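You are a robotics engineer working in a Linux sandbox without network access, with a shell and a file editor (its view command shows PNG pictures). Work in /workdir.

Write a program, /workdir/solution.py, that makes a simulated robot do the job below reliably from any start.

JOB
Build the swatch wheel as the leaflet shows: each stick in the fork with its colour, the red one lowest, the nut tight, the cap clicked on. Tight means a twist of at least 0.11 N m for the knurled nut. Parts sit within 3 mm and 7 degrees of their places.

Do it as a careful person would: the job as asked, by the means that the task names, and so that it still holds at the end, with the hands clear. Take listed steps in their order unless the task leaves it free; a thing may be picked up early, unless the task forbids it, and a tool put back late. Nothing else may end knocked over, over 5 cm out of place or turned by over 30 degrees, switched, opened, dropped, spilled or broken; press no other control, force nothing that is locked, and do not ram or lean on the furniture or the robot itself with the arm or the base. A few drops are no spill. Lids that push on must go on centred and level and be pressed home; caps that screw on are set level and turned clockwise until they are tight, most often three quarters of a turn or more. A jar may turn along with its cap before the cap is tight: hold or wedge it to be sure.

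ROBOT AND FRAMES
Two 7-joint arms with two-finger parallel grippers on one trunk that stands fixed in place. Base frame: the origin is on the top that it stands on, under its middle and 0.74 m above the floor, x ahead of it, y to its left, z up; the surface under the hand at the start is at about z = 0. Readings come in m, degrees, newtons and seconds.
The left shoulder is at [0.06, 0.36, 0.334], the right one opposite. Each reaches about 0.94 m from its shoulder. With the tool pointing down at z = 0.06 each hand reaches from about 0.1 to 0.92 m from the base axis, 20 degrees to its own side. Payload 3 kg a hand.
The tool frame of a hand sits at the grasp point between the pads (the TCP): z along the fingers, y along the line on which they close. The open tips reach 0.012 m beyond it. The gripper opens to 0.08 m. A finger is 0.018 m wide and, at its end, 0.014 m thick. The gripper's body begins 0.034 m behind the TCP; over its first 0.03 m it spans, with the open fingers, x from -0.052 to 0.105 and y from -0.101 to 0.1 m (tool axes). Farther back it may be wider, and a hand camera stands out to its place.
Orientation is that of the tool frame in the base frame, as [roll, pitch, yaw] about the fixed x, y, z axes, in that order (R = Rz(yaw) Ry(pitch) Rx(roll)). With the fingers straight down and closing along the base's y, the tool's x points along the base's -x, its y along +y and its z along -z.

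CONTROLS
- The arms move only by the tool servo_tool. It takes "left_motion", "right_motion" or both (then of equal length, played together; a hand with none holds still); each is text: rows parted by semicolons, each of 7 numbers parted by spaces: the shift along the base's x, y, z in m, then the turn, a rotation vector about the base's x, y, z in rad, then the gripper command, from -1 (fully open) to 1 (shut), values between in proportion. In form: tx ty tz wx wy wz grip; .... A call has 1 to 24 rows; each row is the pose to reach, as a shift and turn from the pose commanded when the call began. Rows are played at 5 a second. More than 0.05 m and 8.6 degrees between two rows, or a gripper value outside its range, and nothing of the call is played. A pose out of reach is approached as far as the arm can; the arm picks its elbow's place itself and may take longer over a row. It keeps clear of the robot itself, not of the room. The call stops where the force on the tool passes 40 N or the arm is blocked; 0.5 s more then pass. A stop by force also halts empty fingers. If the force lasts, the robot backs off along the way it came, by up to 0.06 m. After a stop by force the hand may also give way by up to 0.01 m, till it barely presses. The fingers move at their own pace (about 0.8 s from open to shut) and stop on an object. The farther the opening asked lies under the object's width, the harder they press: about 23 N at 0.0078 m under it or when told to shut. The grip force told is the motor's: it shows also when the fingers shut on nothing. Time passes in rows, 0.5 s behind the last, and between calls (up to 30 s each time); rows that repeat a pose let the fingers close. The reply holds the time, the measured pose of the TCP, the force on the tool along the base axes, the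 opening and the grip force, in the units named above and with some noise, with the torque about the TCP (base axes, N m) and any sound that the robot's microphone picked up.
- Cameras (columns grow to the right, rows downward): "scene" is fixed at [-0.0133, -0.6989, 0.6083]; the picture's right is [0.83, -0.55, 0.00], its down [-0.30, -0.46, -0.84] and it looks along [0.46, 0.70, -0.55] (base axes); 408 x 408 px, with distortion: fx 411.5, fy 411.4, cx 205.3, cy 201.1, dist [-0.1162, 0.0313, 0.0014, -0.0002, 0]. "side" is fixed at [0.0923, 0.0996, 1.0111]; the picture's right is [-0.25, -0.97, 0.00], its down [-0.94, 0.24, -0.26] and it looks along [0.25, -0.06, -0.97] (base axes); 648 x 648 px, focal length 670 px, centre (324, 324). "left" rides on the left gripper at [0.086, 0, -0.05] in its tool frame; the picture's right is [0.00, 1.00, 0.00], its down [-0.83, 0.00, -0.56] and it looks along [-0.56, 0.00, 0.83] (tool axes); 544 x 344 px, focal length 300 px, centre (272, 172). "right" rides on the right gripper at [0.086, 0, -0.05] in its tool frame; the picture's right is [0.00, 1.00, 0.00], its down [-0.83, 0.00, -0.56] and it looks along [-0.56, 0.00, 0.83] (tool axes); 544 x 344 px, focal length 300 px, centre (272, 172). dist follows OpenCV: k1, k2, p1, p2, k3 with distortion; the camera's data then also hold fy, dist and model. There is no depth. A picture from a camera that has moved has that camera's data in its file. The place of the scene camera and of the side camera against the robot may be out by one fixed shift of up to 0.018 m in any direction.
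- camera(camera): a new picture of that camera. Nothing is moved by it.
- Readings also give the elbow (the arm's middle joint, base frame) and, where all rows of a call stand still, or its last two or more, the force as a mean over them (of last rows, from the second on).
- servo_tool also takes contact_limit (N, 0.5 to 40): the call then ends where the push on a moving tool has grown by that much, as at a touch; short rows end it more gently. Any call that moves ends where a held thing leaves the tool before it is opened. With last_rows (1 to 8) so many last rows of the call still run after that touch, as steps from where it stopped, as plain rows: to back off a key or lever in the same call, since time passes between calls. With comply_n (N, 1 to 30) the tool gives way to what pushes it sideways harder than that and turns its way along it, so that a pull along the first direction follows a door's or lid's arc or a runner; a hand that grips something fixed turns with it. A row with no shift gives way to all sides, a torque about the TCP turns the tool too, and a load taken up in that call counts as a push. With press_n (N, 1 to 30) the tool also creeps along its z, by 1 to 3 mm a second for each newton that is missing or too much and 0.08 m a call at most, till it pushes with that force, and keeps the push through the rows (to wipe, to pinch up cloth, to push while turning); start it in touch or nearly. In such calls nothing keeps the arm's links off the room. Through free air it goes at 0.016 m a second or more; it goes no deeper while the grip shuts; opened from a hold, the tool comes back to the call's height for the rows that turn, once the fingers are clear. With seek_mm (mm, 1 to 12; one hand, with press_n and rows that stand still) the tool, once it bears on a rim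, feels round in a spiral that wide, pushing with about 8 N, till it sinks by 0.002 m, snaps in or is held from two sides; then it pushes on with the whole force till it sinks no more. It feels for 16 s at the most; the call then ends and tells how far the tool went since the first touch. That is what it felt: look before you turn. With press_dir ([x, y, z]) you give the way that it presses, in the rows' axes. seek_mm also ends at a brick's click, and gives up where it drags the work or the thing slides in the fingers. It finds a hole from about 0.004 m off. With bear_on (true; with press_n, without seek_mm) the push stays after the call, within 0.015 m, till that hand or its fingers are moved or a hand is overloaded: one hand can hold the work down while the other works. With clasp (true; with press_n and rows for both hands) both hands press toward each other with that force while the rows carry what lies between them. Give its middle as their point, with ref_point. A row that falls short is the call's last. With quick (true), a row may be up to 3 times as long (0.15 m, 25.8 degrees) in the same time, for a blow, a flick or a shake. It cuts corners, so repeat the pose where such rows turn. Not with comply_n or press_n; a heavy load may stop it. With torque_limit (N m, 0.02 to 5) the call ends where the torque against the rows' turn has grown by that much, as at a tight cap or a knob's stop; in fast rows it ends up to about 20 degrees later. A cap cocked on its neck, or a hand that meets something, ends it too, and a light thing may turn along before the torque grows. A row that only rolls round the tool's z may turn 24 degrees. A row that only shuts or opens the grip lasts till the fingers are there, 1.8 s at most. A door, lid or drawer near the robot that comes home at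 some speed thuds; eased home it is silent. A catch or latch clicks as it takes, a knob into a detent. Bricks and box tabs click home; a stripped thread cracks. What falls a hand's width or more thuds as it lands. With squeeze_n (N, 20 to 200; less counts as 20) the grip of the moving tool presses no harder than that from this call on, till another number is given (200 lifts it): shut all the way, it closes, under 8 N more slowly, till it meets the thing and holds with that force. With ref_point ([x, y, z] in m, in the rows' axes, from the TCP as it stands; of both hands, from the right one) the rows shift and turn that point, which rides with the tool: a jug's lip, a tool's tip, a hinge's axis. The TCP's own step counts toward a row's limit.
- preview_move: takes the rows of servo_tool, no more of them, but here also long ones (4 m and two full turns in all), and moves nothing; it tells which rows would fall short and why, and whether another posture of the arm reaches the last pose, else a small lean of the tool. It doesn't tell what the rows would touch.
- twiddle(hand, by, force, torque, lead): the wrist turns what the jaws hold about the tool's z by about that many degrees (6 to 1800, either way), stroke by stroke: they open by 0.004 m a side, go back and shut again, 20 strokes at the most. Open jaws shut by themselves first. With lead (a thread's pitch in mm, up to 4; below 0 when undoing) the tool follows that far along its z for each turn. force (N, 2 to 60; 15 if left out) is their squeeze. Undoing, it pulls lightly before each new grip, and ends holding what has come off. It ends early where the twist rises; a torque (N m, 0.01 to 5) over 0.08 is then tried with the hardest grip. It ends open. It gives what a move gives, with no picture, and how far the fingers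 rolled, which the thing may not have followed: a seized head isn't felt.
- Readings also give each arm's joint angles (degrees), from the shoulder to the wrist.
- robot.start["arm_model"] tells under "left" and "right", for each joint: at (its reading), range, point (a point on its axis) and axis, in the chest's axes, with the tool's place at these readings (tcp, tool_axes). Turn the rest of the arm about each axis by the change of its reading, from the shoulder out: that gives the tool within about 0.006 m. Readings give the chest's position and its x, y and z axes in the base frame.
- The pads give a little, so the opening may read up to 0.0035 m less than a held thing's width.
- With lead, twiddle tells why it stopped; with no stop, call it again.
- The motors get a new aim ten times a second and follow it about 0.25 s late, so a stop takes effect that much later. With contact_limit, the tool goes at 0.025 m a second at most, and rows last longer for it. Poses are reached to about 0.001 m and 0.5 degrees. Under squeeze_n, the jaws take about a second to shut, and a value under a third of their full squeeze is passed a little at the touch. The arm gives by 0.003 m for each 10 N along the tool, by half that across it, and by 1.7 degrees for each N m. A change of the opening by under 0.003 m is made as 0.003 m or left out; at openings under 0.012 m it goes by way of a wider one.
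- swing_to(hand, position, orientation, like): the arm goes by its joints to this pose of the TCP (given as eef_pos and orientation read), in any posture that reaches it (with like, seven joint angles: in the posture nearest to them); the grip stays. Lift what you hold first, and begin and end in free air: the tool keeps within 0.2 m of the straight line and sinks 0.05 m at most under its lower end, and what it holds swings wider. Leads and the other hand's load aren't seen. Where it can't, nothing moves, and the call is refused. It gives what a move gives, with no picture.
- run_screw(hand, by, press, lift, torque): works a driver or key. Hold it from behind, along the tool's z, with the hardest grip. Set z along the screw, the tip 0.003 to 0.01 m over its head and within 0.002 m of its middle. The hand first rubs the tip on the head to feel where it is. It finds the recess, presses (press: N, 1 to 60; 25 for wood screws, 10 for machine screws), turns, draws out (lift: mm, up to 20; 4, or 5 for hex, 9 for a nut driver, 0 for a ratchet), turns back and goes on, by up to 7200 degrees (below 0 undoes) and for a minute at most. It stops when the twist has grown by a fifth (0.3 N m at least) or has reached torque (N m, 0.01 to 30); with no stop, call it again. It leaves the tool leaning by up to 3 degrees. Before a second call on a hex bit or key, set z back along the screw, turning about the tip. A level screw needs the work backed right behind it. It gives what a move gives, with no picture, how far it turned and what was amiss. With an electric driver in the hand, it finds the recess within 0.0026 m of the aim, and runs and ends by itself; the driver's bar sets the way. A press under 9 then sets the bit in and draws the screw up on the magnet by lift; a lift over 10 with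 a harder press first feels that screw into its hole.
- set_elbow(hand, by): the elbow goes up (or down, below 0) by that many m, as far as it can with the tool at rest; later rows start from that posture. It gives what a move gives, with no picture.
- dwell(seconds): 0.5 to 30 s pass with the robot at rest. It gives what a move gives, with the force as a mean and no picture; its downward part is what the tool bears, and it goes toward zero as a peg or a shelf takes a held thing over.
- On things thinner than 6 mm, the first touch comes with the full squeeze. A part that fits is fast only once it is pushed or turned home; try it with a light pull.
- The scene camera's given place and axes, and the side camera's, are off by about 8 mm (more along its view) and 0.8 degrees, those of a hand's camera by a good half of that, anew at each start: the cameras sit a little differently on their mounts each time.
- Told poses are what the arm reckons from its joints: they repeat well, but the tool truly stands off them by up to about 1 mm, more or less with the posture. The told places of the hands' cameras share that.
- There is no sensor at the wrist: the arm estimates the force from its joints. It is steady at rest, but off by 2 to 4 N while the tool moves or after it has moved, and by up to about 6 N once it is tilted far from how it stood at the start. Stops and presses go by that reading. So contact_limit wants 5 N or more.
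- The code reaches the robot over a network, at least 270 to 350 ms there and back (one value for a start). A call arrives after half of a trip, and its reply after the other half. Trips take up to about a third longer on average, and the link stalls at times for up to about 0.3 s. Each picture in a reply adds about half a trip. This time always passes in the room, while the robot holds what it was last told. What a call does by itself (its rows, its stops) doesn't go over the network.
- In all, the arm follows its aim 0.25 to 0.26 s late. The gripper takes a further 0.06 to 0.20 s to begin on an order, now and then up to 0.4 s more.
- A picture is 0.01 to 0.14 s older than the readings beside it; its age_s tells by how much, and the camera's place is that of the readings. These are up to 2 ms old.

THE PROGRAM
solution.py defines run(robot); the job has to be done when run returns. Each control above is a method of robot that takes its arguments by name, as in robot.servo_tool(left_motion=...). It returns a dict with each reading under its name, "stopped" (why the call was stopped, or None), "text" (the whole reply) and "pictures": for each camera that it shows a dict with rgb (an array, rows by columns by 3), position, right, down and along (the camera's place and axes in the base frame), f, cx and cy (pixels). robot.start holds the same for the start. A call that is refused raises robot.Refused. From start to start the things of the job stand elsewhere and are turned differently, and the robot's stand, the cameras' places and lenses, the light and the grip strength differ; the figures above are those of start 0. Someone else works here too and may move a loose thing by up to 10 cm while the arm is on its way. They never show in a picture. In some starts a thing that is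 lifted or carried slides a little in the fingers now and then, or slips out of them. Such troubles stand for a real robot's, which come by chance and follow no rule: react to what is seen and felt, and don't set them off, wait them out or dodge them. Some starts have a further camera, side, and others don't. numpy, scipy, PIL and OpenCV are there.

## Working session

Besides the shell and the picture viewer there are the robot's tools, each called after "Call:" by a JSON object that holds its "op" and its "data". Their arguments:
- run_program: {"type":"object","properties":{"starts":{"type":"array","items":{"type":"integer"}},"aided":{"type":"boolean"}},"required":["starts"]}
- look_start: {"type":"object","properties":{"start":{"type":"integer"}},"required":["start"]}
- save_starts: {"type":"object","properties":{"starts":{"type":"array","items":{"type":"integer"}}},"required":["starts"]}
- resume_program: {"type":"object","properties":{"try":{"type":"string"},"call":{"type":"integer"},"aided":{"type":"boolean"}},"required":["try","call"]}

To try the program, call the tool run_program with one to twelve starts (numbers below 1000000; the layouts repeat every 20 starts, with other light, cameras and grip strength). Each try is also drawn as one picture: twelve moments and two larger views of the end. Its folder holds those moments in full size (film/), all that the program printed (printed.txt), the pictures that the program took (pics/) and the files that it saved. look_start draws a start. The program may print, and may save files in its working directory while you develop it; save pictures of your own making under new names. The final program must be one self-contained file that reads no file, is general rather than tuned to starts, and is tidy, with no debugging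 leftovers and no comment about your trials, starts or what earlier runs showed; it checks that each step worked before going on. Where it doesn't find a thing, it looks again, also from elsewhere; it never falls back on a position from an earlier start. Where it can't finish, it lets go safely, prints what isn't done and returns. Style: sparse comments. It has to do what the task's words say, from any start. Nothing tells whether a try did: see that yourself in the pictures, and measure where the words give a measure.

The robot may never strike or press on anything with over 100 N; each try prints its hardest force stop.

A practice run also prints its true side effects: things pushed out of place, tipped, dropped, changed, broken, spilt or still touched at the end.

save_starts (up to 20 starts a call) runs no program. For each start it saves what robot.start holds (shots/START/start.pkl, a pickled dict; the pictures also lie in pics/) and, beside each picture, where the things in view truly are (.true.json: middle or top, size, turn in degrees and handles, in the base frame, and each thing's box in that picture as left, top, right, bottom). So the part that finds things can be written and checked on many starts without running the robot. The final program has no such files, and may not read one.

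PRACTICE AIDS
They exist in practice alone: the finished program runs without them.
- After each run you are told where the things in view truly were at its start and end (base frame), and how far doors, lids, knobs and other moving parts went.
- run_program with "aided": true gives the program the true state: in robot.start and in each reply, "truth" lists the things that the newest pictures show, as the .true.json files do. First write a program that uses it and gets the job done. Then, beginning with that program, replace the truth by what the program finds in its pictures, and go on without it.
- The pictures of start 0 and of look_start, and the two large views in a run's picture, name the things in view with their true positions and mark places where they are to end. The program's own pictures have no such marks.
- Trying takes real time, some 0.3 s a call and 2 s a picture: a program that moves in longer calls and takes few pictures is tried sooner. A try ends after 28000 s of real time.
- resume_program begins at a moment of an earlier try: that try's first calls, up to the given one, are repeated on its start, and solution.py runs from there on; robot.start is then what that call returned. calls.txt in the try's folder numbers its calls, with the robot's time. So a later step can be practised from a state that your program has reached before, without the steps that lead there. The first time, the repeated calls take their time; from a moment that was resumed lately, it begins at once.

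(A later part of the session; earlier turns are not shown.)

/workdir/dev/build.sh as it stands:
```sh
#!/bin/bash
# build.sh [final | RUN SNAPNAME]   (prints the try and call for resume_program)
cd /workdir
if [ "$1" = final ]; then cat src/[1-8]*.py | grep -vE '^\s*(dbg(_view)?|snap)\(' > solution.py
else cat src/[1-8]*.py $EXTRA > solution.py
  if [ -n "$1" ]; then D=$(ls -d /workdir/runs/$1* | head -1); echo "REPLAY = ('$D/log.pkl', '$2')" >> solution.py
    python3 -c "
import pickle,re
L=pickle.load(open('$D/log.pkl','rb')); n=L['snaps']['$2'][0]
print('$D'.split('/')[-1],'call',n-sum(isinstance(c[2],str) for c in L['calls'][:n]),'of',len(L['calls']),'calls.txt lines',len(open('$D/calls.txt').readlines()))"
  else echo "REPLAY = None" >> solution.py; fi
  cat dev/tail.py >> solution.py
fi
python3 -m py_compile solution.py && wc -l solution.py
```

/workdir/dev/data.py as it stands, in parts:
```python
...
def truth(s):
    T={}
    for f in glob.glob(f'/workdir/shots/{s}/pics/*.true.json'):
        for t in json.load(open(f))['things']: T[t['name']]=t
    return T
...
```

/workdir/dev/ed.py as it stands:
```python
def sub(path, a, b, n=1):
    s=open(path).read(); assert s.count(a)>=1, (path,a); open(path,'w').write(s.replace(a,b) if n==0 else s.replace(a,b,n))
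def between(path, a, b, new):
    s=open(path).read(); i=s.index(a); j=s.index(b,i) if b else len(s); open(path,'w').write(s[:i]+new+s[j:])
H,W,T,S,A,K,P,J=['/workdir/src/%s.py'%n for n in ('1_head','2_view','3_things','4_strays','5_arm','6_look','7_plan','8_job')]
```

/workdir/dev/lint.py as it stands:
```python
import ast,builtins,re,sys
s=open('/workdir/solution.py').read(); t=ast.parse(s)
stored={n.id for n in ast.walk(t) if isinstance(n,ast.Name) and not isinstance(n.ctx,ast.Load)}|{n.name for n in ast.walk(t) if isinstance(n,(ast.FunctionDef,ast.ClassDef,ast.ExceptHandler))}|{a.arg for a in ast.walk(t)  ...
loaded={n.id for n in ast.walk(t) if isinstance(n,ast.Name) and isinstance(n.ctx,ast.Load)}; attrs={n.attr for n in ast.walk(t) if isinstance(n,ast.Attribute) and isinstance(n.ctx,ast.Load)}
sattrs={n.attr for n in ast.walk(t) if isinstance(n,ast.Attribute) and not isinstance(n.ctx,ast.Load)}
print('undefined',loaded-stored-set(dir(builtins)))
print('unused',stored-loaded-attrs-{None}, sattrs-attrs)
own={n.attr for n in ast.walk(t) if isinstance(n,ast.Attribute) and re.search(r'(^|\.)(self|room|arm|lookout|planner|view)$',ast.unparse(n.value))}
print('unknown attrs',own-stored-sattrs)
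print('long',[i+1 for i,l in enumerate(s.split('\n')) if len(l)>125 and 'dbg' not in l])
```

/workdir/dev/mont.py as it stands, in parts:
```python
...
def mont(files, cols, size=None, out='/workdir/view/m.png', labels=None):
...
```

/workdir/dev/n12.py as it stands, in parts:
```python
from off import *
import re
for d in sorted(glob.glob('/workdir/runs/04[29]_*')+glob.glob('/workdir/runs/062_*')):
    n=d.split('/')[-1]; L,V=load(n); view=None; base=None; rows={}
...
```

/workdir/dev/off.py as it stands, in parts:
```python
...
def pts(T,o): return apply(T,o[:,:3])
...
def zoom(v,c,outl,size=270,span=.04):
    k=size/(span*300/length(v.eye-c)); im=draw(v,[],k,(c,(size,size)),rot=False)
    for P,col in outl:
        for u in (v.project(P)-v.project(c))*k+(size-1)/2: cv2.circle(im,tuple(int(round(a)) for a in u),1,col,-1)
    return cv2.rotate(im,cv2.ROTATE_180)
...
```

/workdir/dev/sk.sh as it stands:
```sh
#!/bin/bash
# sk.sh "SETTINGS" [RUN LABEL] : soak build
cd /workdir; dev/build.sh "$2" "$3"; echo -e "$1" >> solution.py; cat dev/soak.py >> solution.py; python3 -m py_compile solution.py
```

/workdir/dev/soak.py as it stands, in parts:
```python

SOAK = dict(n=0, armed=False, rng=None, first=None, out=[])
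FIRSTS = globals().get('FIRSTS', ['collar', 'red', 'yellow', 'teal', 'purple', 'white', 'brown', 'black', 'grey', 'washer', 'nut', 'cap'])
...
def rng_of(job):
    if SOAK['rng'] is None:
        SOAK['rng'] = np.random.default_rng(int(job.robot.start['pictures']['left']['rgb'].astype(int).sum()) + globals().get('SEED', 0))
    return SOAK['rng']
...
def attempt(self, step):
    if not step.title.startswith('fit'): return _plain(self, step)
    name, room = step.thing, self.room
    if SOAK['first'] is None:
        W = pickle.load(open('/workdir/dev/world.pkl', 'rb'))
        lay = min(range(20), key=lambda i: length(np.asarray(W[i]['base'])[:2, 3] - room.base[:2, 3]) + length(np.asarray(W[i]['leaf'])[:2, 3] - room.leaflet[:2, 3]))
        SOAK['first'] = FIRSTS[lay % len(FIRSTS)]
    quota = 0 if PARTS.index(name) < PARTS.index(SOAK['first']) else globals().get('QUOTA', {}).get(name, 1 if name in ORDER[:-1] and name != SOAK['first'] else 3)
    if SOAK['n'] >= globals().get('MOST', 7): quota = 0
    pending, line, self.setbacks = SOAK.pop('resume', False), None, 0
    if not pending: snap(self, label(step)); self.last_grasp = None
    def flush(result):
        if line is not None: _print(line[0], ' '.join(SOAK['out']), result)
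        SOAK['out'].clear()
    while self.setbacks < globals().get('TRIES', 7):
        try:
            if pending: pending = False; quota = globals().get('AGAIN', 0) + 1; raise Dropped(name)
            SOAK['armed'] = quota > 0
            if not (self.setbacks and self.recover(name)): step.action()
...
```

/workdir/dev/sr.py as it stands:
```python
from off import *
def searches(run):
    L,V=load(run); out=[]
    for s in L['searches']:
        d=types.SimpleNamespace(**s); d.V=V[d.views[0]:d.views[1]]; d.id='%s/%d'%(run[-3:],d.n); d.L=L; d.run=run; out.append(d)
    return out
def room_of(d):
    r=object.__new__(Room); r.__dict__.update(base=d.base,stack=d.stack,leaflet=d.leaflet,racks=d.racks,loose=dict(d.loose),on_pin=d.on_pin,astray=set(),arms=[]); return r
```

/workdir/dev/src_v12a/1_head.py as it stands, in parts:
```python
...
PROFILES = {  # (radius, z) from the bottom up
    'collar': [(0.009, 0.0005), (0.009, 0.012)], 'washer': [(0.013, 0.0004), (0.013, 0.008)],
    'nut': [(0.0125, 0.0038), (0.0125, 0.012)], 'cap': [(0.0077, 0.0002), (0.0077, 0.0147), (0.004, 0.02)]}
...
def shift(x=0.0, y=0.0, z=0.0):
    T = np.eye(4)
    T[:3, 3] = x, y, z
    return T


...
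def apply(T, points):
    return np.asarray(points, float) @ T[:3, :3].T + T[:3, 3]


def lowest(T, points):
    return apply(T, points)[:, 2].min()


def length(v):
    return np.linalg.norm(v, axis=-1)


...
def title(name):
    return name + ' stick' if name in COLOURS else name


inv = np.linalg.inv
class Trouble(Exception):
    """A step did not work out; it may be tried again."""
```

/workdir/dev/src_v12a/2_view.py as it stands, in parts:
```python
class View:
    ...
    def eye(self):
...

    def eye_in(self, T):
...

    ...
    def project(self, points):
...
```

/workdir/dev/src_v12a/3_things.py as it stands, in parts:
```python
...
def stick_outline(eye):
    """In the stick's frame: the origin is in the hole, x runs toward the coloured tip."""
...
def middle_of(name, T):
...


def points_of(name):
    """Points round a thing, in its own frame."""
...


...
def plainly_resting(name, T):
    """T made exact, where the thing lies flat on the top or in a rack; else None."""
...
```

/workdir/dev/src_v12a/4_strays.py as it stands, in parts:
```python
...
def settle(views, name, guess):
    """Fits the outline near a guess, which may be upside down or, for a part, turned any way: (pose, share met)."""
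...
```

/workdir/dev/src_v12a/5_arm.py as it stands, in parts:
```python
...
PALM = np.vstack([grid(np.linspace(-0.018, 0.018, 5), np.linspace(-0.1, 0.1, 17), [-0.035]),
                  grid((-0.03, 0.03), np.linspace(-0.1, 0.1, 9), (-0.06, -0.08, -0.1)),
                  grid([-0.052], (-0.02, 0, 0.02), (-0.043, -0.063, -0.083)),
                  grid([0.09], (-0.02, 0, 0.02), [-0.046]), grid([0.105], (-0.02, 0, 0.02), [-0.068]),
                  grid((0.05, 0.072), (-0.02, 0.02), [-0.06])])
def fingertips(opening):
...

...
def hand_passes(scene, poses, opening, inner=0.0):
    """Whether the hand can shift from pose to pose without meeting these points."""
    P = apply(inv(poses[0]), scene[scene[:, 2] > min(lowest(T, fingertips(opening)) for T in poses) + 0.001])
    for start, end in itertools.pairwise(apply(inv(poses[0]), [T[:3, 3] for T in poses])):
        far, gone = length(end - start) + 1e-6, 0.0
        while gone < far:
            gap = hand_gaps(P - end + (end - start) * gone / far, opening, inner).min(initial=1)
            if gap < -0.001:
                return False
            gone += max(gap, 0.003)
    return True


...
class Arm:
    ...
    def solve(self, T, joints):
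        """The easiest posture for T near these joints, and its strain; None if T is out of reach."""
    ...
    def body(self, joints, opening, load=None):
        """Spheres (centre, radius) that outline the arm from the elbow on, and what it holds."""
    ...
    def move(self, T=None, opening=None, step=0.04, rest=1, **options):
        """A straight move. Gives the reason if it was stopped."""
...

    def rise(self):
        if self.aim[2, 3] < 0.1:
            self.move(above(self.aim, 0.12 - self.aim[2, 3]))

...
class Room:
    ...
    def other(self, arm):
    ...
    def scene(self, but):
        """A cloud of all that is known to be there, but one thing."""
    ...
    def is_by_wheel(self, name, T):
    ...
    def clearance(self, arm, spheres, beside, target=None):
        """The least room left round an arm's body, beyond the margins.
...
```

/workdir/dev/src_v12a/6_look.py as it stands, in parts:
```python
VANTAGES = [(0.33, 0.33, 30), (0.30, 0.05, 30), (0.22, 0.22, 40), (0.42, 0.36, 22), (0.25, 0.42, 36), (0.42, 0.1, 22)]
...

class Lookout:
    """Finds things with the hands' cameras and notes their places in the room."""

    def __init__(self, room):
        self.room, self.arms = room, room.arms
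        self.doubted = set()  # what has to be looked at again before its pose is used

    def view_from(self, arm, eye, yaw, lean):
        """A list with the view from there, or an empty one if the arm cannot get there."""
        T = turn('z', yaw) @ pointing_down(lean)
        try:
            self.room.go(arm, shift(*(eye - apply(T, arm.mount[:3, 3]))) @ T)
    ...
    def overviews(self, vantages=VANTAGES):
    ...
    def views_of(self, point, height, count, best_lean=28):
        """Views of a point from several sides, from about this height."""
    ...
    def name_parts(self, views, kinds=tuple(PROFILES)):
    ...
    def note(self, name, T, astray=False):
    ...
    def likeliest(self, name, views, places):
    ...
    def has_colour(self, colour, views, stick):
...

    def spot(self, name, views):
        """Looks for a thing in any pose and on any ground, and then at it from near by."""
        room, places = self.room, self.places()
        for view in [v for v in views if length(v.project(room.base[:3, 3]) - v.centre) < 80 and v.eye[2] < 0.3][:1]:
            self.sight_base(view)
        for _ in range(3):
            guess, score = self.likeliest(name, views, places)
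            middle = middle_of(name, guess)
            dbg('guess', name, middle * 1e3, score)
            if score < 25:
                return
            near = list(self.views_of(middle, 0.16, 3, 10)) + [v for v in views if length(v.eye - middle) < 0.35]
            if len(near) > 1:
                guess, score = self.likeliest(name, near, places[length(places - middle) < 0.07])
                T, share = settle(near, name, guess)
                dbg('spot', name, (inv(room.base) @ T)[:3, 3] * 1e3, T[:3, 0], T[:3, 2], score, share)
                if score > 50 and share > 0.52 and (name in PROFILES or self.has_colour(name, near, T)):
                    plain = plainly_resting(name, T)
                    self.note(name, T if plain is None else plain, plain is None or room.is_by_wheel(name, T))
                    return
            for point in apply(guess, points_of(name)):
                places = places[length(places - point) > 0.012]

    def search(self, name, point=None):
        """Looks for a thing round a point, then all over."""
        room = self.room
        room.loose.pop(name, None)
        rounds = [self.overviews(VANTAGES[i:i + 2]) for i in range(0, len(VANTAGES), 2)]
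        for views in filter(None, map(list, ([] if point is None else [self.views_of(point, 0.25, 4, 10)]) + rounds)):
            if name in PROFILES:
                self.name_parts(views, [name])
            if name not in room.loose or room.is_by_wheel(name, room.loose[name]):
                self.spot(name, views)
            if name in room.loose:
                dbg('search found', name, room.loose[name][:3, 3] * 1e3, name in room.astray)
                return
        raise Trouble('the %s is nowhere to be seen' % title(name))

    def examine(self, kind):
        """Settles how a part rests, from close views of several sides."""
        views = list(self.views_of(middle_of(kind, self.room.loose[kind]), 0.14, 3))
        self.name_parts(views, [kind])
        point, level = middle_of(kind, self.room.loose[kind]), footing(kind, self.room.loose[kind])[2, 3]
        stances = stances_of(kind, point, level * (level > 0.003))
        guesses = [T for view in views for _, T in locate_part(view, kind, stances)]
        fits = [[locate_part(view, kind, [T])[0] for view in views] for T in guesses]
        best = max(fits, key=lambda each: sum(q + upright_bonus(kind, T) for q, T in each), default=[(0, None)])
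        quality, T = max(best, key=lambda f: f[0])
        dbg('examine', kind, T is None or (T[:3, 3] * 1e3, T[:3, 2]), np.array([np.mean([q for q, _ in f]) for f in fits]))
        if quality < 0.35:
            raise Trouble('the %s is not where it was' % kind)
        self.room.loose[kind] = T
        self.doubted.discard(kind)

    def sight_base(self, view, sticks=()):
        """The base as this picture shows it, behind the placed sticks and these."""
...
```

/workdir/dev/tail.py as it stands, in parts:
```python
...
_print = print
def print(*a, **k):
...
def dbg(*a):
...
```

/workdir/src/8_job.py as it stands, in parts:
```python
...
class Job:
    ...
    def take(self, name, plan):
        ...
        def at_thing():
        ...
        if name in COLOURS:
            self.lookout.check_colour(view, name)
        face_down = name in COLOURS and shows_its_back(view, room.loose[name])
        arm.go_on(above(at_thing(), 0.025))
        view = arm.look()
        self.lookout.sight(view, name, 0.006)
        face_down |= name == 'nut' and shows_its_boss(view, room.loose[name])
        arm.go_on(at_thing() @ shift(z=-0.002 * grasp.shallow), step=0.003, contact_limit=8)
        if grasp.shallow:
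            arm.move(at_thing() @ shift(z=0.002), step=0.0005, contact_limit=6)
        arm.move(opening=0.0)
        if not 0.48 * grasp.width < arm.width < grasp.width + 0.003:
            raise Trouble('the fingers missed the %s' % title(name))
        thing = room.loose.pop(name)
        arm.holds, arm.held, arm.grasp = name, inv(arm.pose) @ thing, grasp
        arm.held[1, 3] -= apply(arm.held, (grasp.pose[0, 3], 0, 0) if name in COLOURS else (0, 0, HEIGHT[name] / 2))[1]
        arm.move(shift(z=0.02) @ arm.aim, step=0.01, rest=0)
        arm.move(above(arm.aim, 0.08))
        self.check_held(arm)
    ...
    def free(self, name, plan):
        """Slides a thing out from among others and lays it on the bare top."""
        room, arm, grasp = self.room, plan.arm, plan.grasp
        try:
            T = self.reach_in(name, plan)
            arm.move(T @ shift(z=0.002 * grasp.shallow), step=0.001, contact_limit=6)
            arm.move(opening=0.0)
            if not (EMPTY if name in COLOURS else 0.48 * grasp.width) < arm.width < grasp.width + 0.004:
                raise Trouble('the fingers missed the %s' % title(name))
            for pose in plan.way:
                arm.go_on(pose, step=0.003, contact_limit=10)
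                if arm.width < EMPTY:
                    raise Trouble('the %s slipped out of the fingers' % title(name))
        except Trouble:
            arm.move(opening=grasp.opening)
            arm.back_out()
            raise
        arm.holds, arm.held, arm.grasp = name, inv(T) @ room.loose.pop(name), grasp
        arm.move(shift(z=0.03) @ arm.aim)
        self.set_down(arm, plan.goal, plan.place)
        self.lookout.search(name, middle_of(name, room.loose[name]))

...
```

```bash
cd /workdir; awk "/STEP drop1/{f=1} f" runs/064_start309/dbg.txt | grep -E -A7 "REACH" | grep -vE "route" | cut -c1-190 | head -28; cd dev; python3 - <<'E'
from sr import *
S=searches('064_start309'); ims=[]
for d in (S[0],S[-1]):
    c=np.array(d.truth['centre']); ims+=[zoom(v,c,[],400,.16) for v in d.V[3:7]]
mont(ims,4,None,'/workdir/view/a.png')
E
```

```text
[523] REACH washer right 4.91 lean 60 w 0.0 0.0 [  5.17 -20.56  19.92] False [ 78.53 -32.53   0.  ]
[524]   r [ 320.5 -240.6  120.1] w 0.08 F [ 2.  -0.2  1.8] q [ 14.4  -9.    0.8 165.7  35.7  44.1  29.5] 
[525]   r [ 311.  -314.6  124.9] w 0.08 F [2.7 0.2 1. ] q [ -1.5   1.9 -17.6 161.7  50.2  70.4  14.2] 
[526]   r [ 311.1 -314.4  124.7] w 0.0 F [2.7 0.1 1.1] q [ -1.5   1.9 -17.6 161.7  50.2  70.4  14.2] 
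[527]   r [ 296.9 -261.4   55.5] w 0.0 F [ 3.8 -1.7  1.1] q [  3.3  16.5  -9.7 160.7  68.2  63.6   2.2] 
[528]   r [ 289.3 -232.2   38.3] w 0.0 F [ 3.  -0.6  2.3] q [  5.7  20.   -5.5 160.5  76.1  61.5  -0.9] stopped in row 14 (right hand): the force on the tool changed by as much as was asked;
[529]   r [ 299.6 -274.1   63.1] w 0.0 F [ 2.6 -0.4  0.2] q [  2.   14.9 -11.1 160.7  64.8  64.4   3.5] 
[530]   r [ 314.  -326.8  132.9] w 0.0 F [1.7 1.  0. ] q [ -3.2   0.9 -18.2 160.8  47.4  71.9  15.4] 
--
[571] REACH washer right 6.14 lean 60 w 0.0 0.0 [  5.31 -18.89  20.64] False [ 78.53 -32.53  -0.  ]
[572]   r [ 320.3 -236.4  120.1] w 0.08 F [ 0.8 -0.4  0. ] q [ 14.8  -8.9   1.3 165.6  36.7  43.9  29.8] 
[573]   r [ 310.8 -310.3  122.8] w 0.08 F [ 2.4 -0.2  1.8] q [-19.7   2.2   1.3 161.8  50.4  69.6  14.2] 
[574]   r [ 310.8 -310.2  122.7] w 0.0 F [2.5 0.  1.9] q [-19.6   2.2   1.2 161.8  50.4  69.6  14.2] 
[575]   r [ 297.4 -257.5   52.4] w 0.0 F [3.7 0.7 1.4] q [-14.3  17.1   7.4 160.7  65.9  59.    3.5] 
[576]   r [ 290.5 -233.7   38.1] w 0.0 F [ 3.  -0.8  1.8] q [-12.2  20.3  10.3 160.5  72.   56.4   0.7] stopped in row 12 (right hand): the force on the tool changed by as much as was asked;
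[577]   r [ 301.7 -274.8   63.4] w 0.0 F [ 3.3 -0.9  1.3] q [-15.6  14.7   5.3 160.7  61.6  61.    5.5] 
[578]   r [ 316.2 -327.9  133.1] w 0.0 F [ 2.9 -0.8 -0.5] q [-20.5   1.3  -1.  160.2  47.   72.   15.5] 
--
[622] REACH washer right 7.65 lean 60 w 0.0 0.0 [  5.46 -18.26  20.84] False [ 78.53 -32.53   0.  ]
[623]   r [ 320.1 -235.2  119.9] w 0.08 F [ 2.2 -0.9  1.2] q [ 14.8  -8.8   1.5 165.6  36.6  43.8  29.9] 
[624]   r [ 311.  -307.2  121.9] w 0.08 F [ 3.2 -0.9  0. ] q [ -1.    2.5 -16.6 161.8  51.7  69.9  13.6] 
[625]   r [ 311.2 -307.3  121.9] w 0.0 F [ 3.3 -0.9  0.2] q [ -1.    2.5 -16.6 161.8  51.6  69.9  13.7] 
[626]   r [ 296.9 -254.7   52.6] w 0.0 F [ 2.8 -1.8  0.8] q [  3.7  17.2  -8.7 160.4  69.6  63.4   1.7] 
[627]   r [ 290.5 -231.9   38.4] w 0.0 F [ 2.2 -2.6  0.8] q [  5.5  20.2  -5.5 160.1  75.6  61.8  -0.8] stopped in row 11 (right hand): the force on the tool changed by as much as was asked;
[628]   r [ 301.9 -273.8   63.1] w 0.0 F [2.7 0.5 0.1] q [  1.9  15.2 -10.9 160.3  64.7  64.7   3.6] 
[629]   r [ 316.  -326.2  133.4] w 0.0 F [3.1 0.3 0. ] q [ -3.2   1.2 -18.  160.3  47.5  72.2  15.3] 
```

View /workdir/view/a.png

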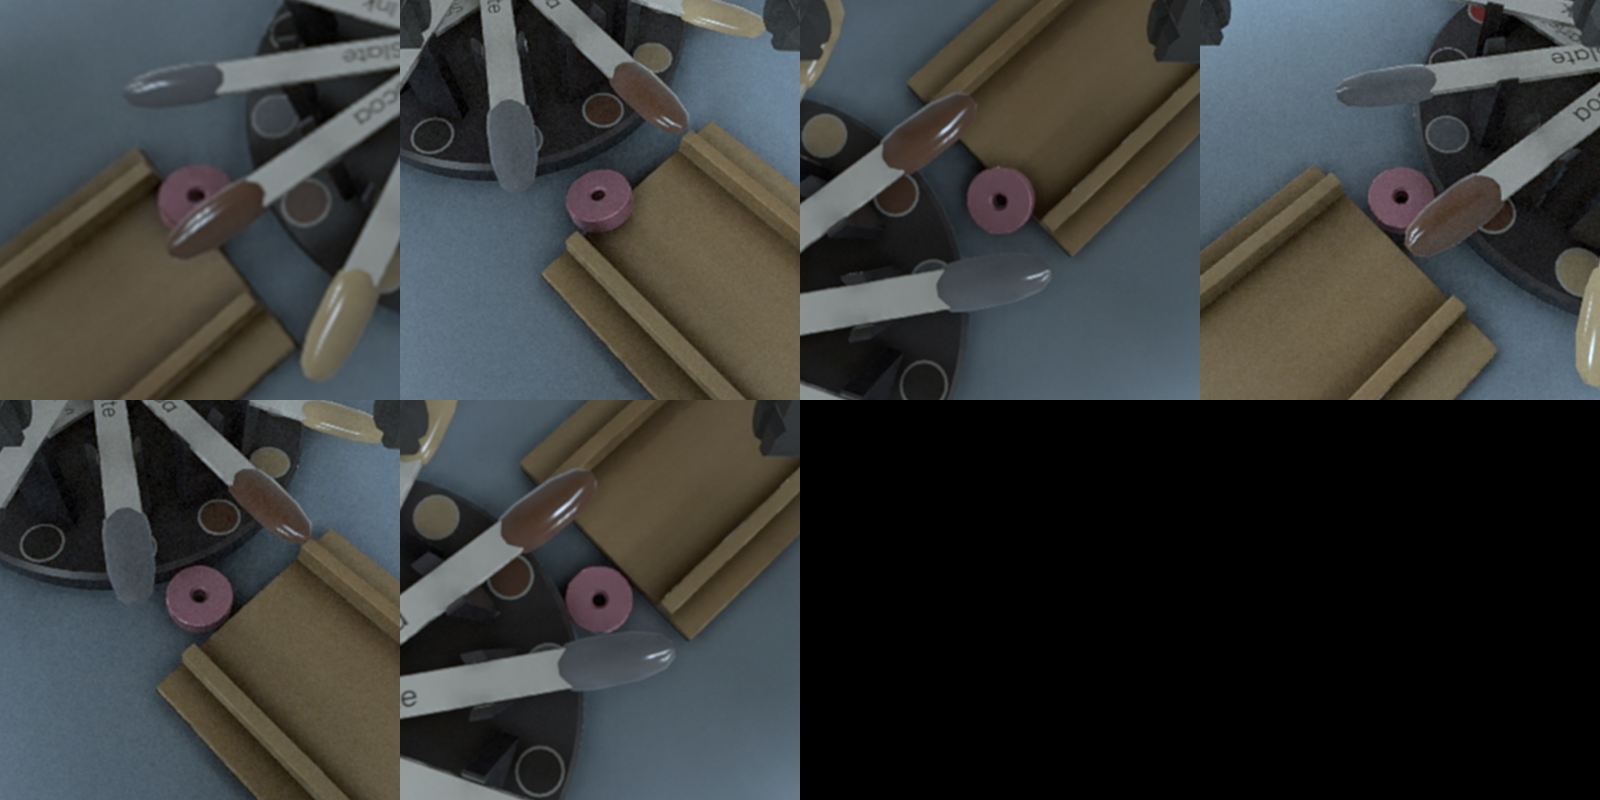

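```bash
cd /workdir/dev; python3 - <<'E'
from ed import *
sub(A,"""    P = apply(inv(poses[0]), scene[scene[:, 2] > min(lowest(T, fingertips(opening)) for T in poses) + 0.001])
""","""    floor = min(lowest(T, np.vstack([fingertips(opening), PALM])) for T in poses)
    P = apply(inv(poses[0]), scene[scene[:, 2] > floor + 0.001])
""")
E
python3 - <<'E'
from sr import *
S=searches('064_start303'); d=S[0]; T=d.loose[d.name]
c=np.array(d.truth['centre']); ims=[zoom(v,c,[(pts(T,stick_outline(v.eye_in(T))),(0,0,255))],400,.17) for v in d.V[3:7]]
print(inv(d.base)@T, inv(d.base)@d.leaflet)
mont(ims,4,None,'/workdir/view/a.png')
E
```

```text
[[-0.49  0.5   0.71 -0.02]
 [-0.87 -0.28 -0.4   0.04]
 [ 0.   -0.82  0.58  0.02]
 [ 0.    0.    0.    1.  ]] [[-1.    0.04  0.   -0.13]
 [-0.04 -1.    0.    0.08]
 [ 0.    0.    1.    0.  ]
 [ 0.    0.    0.    1.  ]]
```

View /workdir/view/a.png

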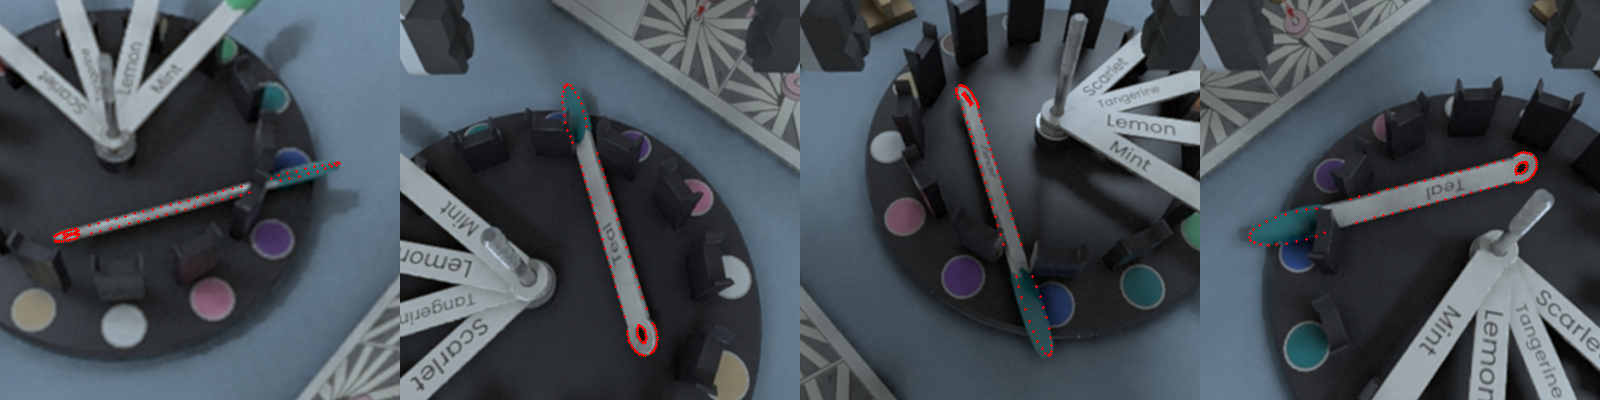

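```bash
cd /workdir; for s in 305 307; do grep -n -B4 -A1 -E "40 N|passed|overload|backed" runs/064_start$s/dbg.txt | cut -c1-260 | head -24; echo; done; awk "/STEP drop2/{f=1} f" runs/064_start310/dbg.txt | grep -vE "^\[[0-9]+\]   [lr] |view|route|\] (stick|lettering|base|held) " | cut -c1-170 | head -30
```

```text
808-[587] view 132 take
809-[587] stick white [0.55 0.2  0.09] 0.9354 [1.05 1.07 1.09]
810-[588]   l [191.6  11.5  14.9] w 0.0194 F [1.6 1.6 0.9] q [ 68.3  20.1   0.4 157.5  -2.2   2.3 -64.5] 
811-[589]   l [191.7  11.3  12. ] w 0.0194 F [1.5 1.4 4.4] q [ 68.5  20.9   0.3 157.3  -2.3   1.8 -64.4] 
812:[590]   l [191.8  11.   12. ] w 0.0099 F [ 2.5 -0.1  0.5] q [ 68.5  20.9   0.3 157.2  -2.3   1.9 -64.3] stopped in row 1 (left hand): the force on the tool passed its limit at 40 N (the readings are from after the stop); the commanded pose is now the measu
813-[591]   l [192.1  11.2  31.8] w 0.0099 F [ 1.1  0.1 -0.5] q [ 67.9  16.4   0.8 158.5  -2.4   5.  -64.3] 
--
1201-[898] view 194 take
1202-[898] stick brown [0.48 0.12 0.04] 0.8823 [0.43 0.35 0.32]
1203-[899]   l [433.3 239.5  14.3] w 0.0187 F [1.2 0.3 1. ] q [ 18.4  21.5  -0.1 154.1   2.2   4.5  15.3] 
1204-[900]   l [433.3 239.6  12. ] w 0.0187 F [ 0.5 -0.3  5.4] q [ 18.6  22.   -0.3 153.9   2.2   4.1  15.4] 
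1205:[901]   l [433.6 239.6  12. ] w 0.0099 F [ 2.4 -1.5  2.5] q [ 18.7  22.   -0.4 153.9   2.1   4.1  15.4] stopped in row 1 (left hand): the force on the tool passed its limit at 40 N (the readings are from after the stop); the commanded pose is now the meas
1206-[902]   l [433.7 240.1  32.3] w 0.0099 F [1.  0.8 1.4] q [ 19.   17.7  -0.7 155.1   2.    7.1  15.5] 

1063-[771]   l [286.9 -91.6 167.2] w 0.0173 F [ 2.6 -0.6 -0.6] q [ 56.3   5.6   6.6 142.9 -26.4  21.7 -39.9] 
1064-[772]   l [301.2 -98.3  97.1] w 0.0173 F [ 0.6 -0.7  2.1] q [ 65.   17.8  -4.7 139.3 -33.   12.8 -34.2] 
1065-[773]   l [ 311.6 -103.2   52.5] w 0.0173 F [ 1.8 -0.1  1.9] q [ 66.8  26.1  -8.1 135.5 -36.4   7.9 -30.8] 
1066-[774]   l [ 312.9 -104.    48.6] w 0.0173 F [-0.1  0.3  4.4] q [ 66.6  26.8  -8.  135.  -36.4   7.7 -30.9] 
1067:[775]   l [ 312.8 -103.5   47.7] w 0.0014 F [ 1.6 -1.2  0.3] q [ 66.7  26.9  -8.  135.  -36.5   7.7 -30.8] stopped in row 1 (left hand): the force on the tool passed its limit at 40 N (the readings are from after the stop); the commanded pose is now the m
1068-[776]   l [ 313.  -104.6   47.5] w 0.0014 F [ 2.  -1.2 -0.3] q [ 66.6  27.   -7.9 134.9 -36.4   7.7 -30.8] 

[559] ==== STEP drop2 nut
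[564] on pin nut 76.4561 0.3346
[567] on pin nut 81.0494 0.2271
[579] search found nut [555.92 -72.42  12.52] False
[579] TRUTH [r195 k6.7 z8 t25 err6]
[582] on pin washer 49.2329 0.8936
[590] examine nut (array([562.9 , -66.61,   0.27]), array([-0.,  0.,  1.])) [0.67 0.46 0.42 0.68 0.37 0.36]
[603] search found nut [564.39 -65.75  -0.03] False
[603] TRUTH [r194 k6.7 z8 t25]
[603] REACH nut right 3.1 lean 25 w 0.0 0.0 [-5.    3.35 26.68] False [-51.74  67.44   0.  ]
[623] search found nut [526.08   0.38   0.02] False
[623] TRUTH [r162 k5.9 z6 t0]
[623] PLAN nut right 1.7 lean 0 [ 0.  0. 14.] False [ 37.71  25.34   0.   118.88  -0.    35.78  17.71] [ 44.97   5.14  -0.   149.18  -0.    25.68 -45.04]
[626] part nut [526.19   0.02  -0.14] [ 0.12 -0.37 -0.16] 0.9088
[628] part nut [526.15   0.16  -0.14] [-0.05  0.15  0.  ] 0.9338
[628] boss 0.019254446
[636] ==== STEP drop3 nut
[641] on pin nut 56.3521 0.0
[644] on pin nut 79.7572 0.2308
[656] guess nut [439.59  29.28   3.1 ] 319.7473
[667] spot nut [-68.86 -80.2   13.23] [-0.92  0.39 -0.05] [ 0.01 -0.11 -0.99] 302.4274 0.7398
[667] search found nut [439.53  30.16  13.23] True
[667] TRUTH [r162 k5.9 z6 t0 err90]
[671] on pin washer 49.1601 0.87
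[671] REACH nut left 7.72 lean 50 w 0.0255 0.0355 [-2.27  7.48 -2.09] True [-0. 22. -0.]
[699] search found nut [480.03 119.25  -0.1 ] False
[699] TRUTH [r203 k4.4 z6 t180]
[699] PLAN nut left 1.5 lean 0 [ 0.  0. 14.] False [ 29.82  12.29   0.   140.62   0.    27.09  29.83] [ 52.84  14.55   0.   134.77   0.    30.69  52.85]
[702] part nut [478.74 119.73  -0.34] [-1.3   0.48 -0.24] 0.9191
[704] part nut [477.86 119.74  -0.9 ] [-0.87  0.01 -0.56] 0.7263
```

```bash
cd /workdir/dev; python3 - <<'E'
from ed import *
sub(J,"""        if grasp.shallow:
            arm.move(at_thing() @ shift(z=0.002), step=0.0005, contact_limit=6)
""","""        if grasp.shallow:
            arm.touch(at_thing() @ shift(z=0.002), 0.0005)
""")
sub(J,"""            arm.move(T @ shift(z=0.002 * grasp.shallow), step=0.001, contact_limit=6)
""","""            arm.touch(T @ shift(z=0.002 * grasp.shallow), 0.001)
""")
sub(A,"""    def rise(self):""","""    def touch(self, T, step):
        \"\"\"Goes toward T until the fingers rest on something, and takes the push off them.\"\"\"
        self.move(T, step=step, contact_limit=6)
        self.move(shift(*(self.pose - self.aim)[:3, 3]) @ self.aim)

    def rise(self):""")
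between(K,"    def spot(self, name, views):","    def examine(","""    def spot(self, name, views):
        \"\"\"Looks for a thing in any pose and on any ground, and then at it from near by. Yields (share met, pose).\"\"\"
        room, places = self.room, self.places()
        for view in [v for v in views if length(v.project(room.base[:3, 3]) - v.centre) < 80 and v.eye[2] < 0.3][:1]:
            self.sight_base(view)
        for _ in range(3):
            guess, score = self.likeliest(name, views, places)
            middle = middle_of(name, guess)
            dbg('guess', name, middle * 1e3, score)
            if score < 25:
                return
            near = list(self.views_of(middle, 0.16, 3, 10)) + [v for v in views if length(v.eye - middle) < 0.35]
            if len(near) > 1:
                guess, score = self.likeliest(name, near, places[length(places - middle) < 0.07])
                T, share = settle(near, name, guess)
                dbg('spot', name, (inv(room.base) @ T)[:3, 3] * 1e3, T[:3, 0], T[:3, 2], score, share)
                if score > 50 and (name in PROFILES or self.has_colour(name, near, T)):
                    yield share, T
            for point in apply(guess, points_of(name)):
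                places = places[length(places - point) > 0.012]

    def search(self, name, point=None):
        \"\"\"Looks for a thing round a point, then all over. A poor match counts only where there is no other.\"\"\"
        room, best = self.room, (0.34, None)
        room.loose.pop(name, None)
        rounds = [self.overviews(VANTAGES[i:i + 2]) for i in range(0, len(VANTAGES), 2)]
        for views in filter(None, map(list, ([] if point is None else [self.views_of(point, 0.25, 4, 10)]) + rounds)):
            if name in PROFILES:
                self.name_parts(views, [name])
            if name not in room.loose or room.is_by_wheel(name, room.loose[name]):
                for share, T in self.spot(name, views):
                    best = max(best, (share, T), key=lambda b: b[0])
                    if share > 0.52:
                        return self.note_stray(name, T)
            if name in room.loose:
                return None
        if best[1] is None:
            raise Trouble('the %s is nowhere to be seen' % title(name))
        return self.note_stray(name, best[1])

    def note_stray(self, name, T):
        plain = plainly_resting(name, T)
        self.note(name, T if plain is None else plain, plain is None or self.room.is_by_wheel(name, T))

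""")
E
cat soak.py | sed -n 15,34p
```

```text
_carry = Job.carry
def carry(self, arm, T, joints=None):
    if SOAK['armed'] and sys._getframe(1).f_code.co_name.startswith('thread'):
        rng, room, name = rng_of(self), self.room, arm.holds
        qs = np.linspace(arm.joints, joints, 40)
        near = [q for q in qs if length(middle_of(name, arm.forward(q)[0] @ arm.held)[:2] - room.base[:2, 3]) < 0.145]
        for _ in range(20):
            q = near[rng.integers(len(near))]
            U = shift(*rng.uniform(-0.015, 0.015, 2), rng.uniform(0, 0.02)) @ arm.forward(q)[0] @ spin(rng.normal(0, 0.1, 3))
            found = arm.solve(U, q)
            if found and room.clearance(arm, arm.body(found[0], arm.opening, arm.load), room.other(arm).home_body) > 0: break
        else: U, found = arm.forward(q)[0], [q]
        room.go(arm, U, found[0]); arm.move(); self.check_held(arm)
        arm.move(opening=arm.width + 0.005); arm.move(opening=0.0)
        SOAK['n'] += 1; SOAK['armed'] = False
        snap(self, 'drop%d %s' % (SOAK['n'], name))
        raise Dropped(name)
    _carry(self, arm, T, joints)
Job.carry = carry
def extra_views(self, name):
```

```bash
cd /workdir/dev; python3 - <<'E'
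from ed import *
f='/workdir/dev/soak.py'
sub(f,"""        for _ in range(20):
            q = near[""","""        if globals().get('ANYWHERE'): near = list(qs[:34])
        for _ in range(20):
            q = near[""")
sub(f,"""        arm.move(opening=arm.width + 0.005); arm.move(opening=0.0)
""","""        way = (T - U)[:3, 3] * (1, 1, 0); way *= min(0.07, length(way)) / length(way)
        V = shift(*way) @ U; found = arm.solve(V, arm.joints)
        go = globals().get('ANYWHERE') and found and room.clearance(arm, arm.body(found[0], arm.opening), room.other(arm).home_body) > 0
        arm.move(V if go else None, opening=arm.width + 0.005, step=0.018); arm.move(opening=0.0)
""")
sub(f,"    if SOAK['n'] >= globals().get('MOST', 7): quota = 0\n","""    if SOAK['n'] >= globals().get('MOST', 7): quota = 0
    if globals().get('ANYWHERE'): quota = QUOTA.get(name, int(rng_of(self).random() < ANYWHERE))
""")
sub(f,"        if line is not None: _print(line[0], ' '.join(SOAK['out']), result)","""        text = ' '.join(SOAK['out'])
        if line is not None: dbg('SOAK', line[0], text, result)
        if line is not None and (result != 'OK' or re.sub(r'\\[[^]e]*\\]|[FT ]', '', text)): _print(line[0], text, result)""")
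sub(f,"SOAK = dict(","import re\nSOAK = dict(")
sub(K,"""        room, best = self.room, (0.34, None)
        room.loose.pop(name, None)""","""        room, best = self.room, (0.34, None)
        room.loose.pop(name, None)""")
between(K,"""                for share, T in self.spot(name, views):""","    def examine(","""                for found in self.spot(name, views):
                    best = max(best, found, key=lambda b: b[0])
                    if best[0] > SURE:
                        break
            if best[0] > SURE or name in room.loose:
                break
        if best[0] > SURE or (best[1] is not None and name not in room.loose):
            plain = plainly_resting(name, best[1])
            self.note(name, best[1] if plain is None else plain, plain is None or room.is_by_wheel(name, best[1]))
        if name not in room.loose:
            raise Trouble('the %s is nowhere to be seen' % title(name))

""")
sub(K,"\n\n\nclass Lookout:","\nSURE = 0.52  # the share of its outline by which a stray thing counts as found\n\n\nclass Lookout:")
E
cd ..; dev/sk.sh "ANYWHERE=0.35\nQUOTA=dict(collar=2,washer=2,nut=2,cap=3)"; python3 dev/lint.py | head -3
```

```text
2432 solution.py
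undefined set()
unused {'_', '__getattr__', 'persistent_load', 'reducer_override', 'persistent_id'} {'__defaults__'}
unknown attrs {'__dict__'}
```

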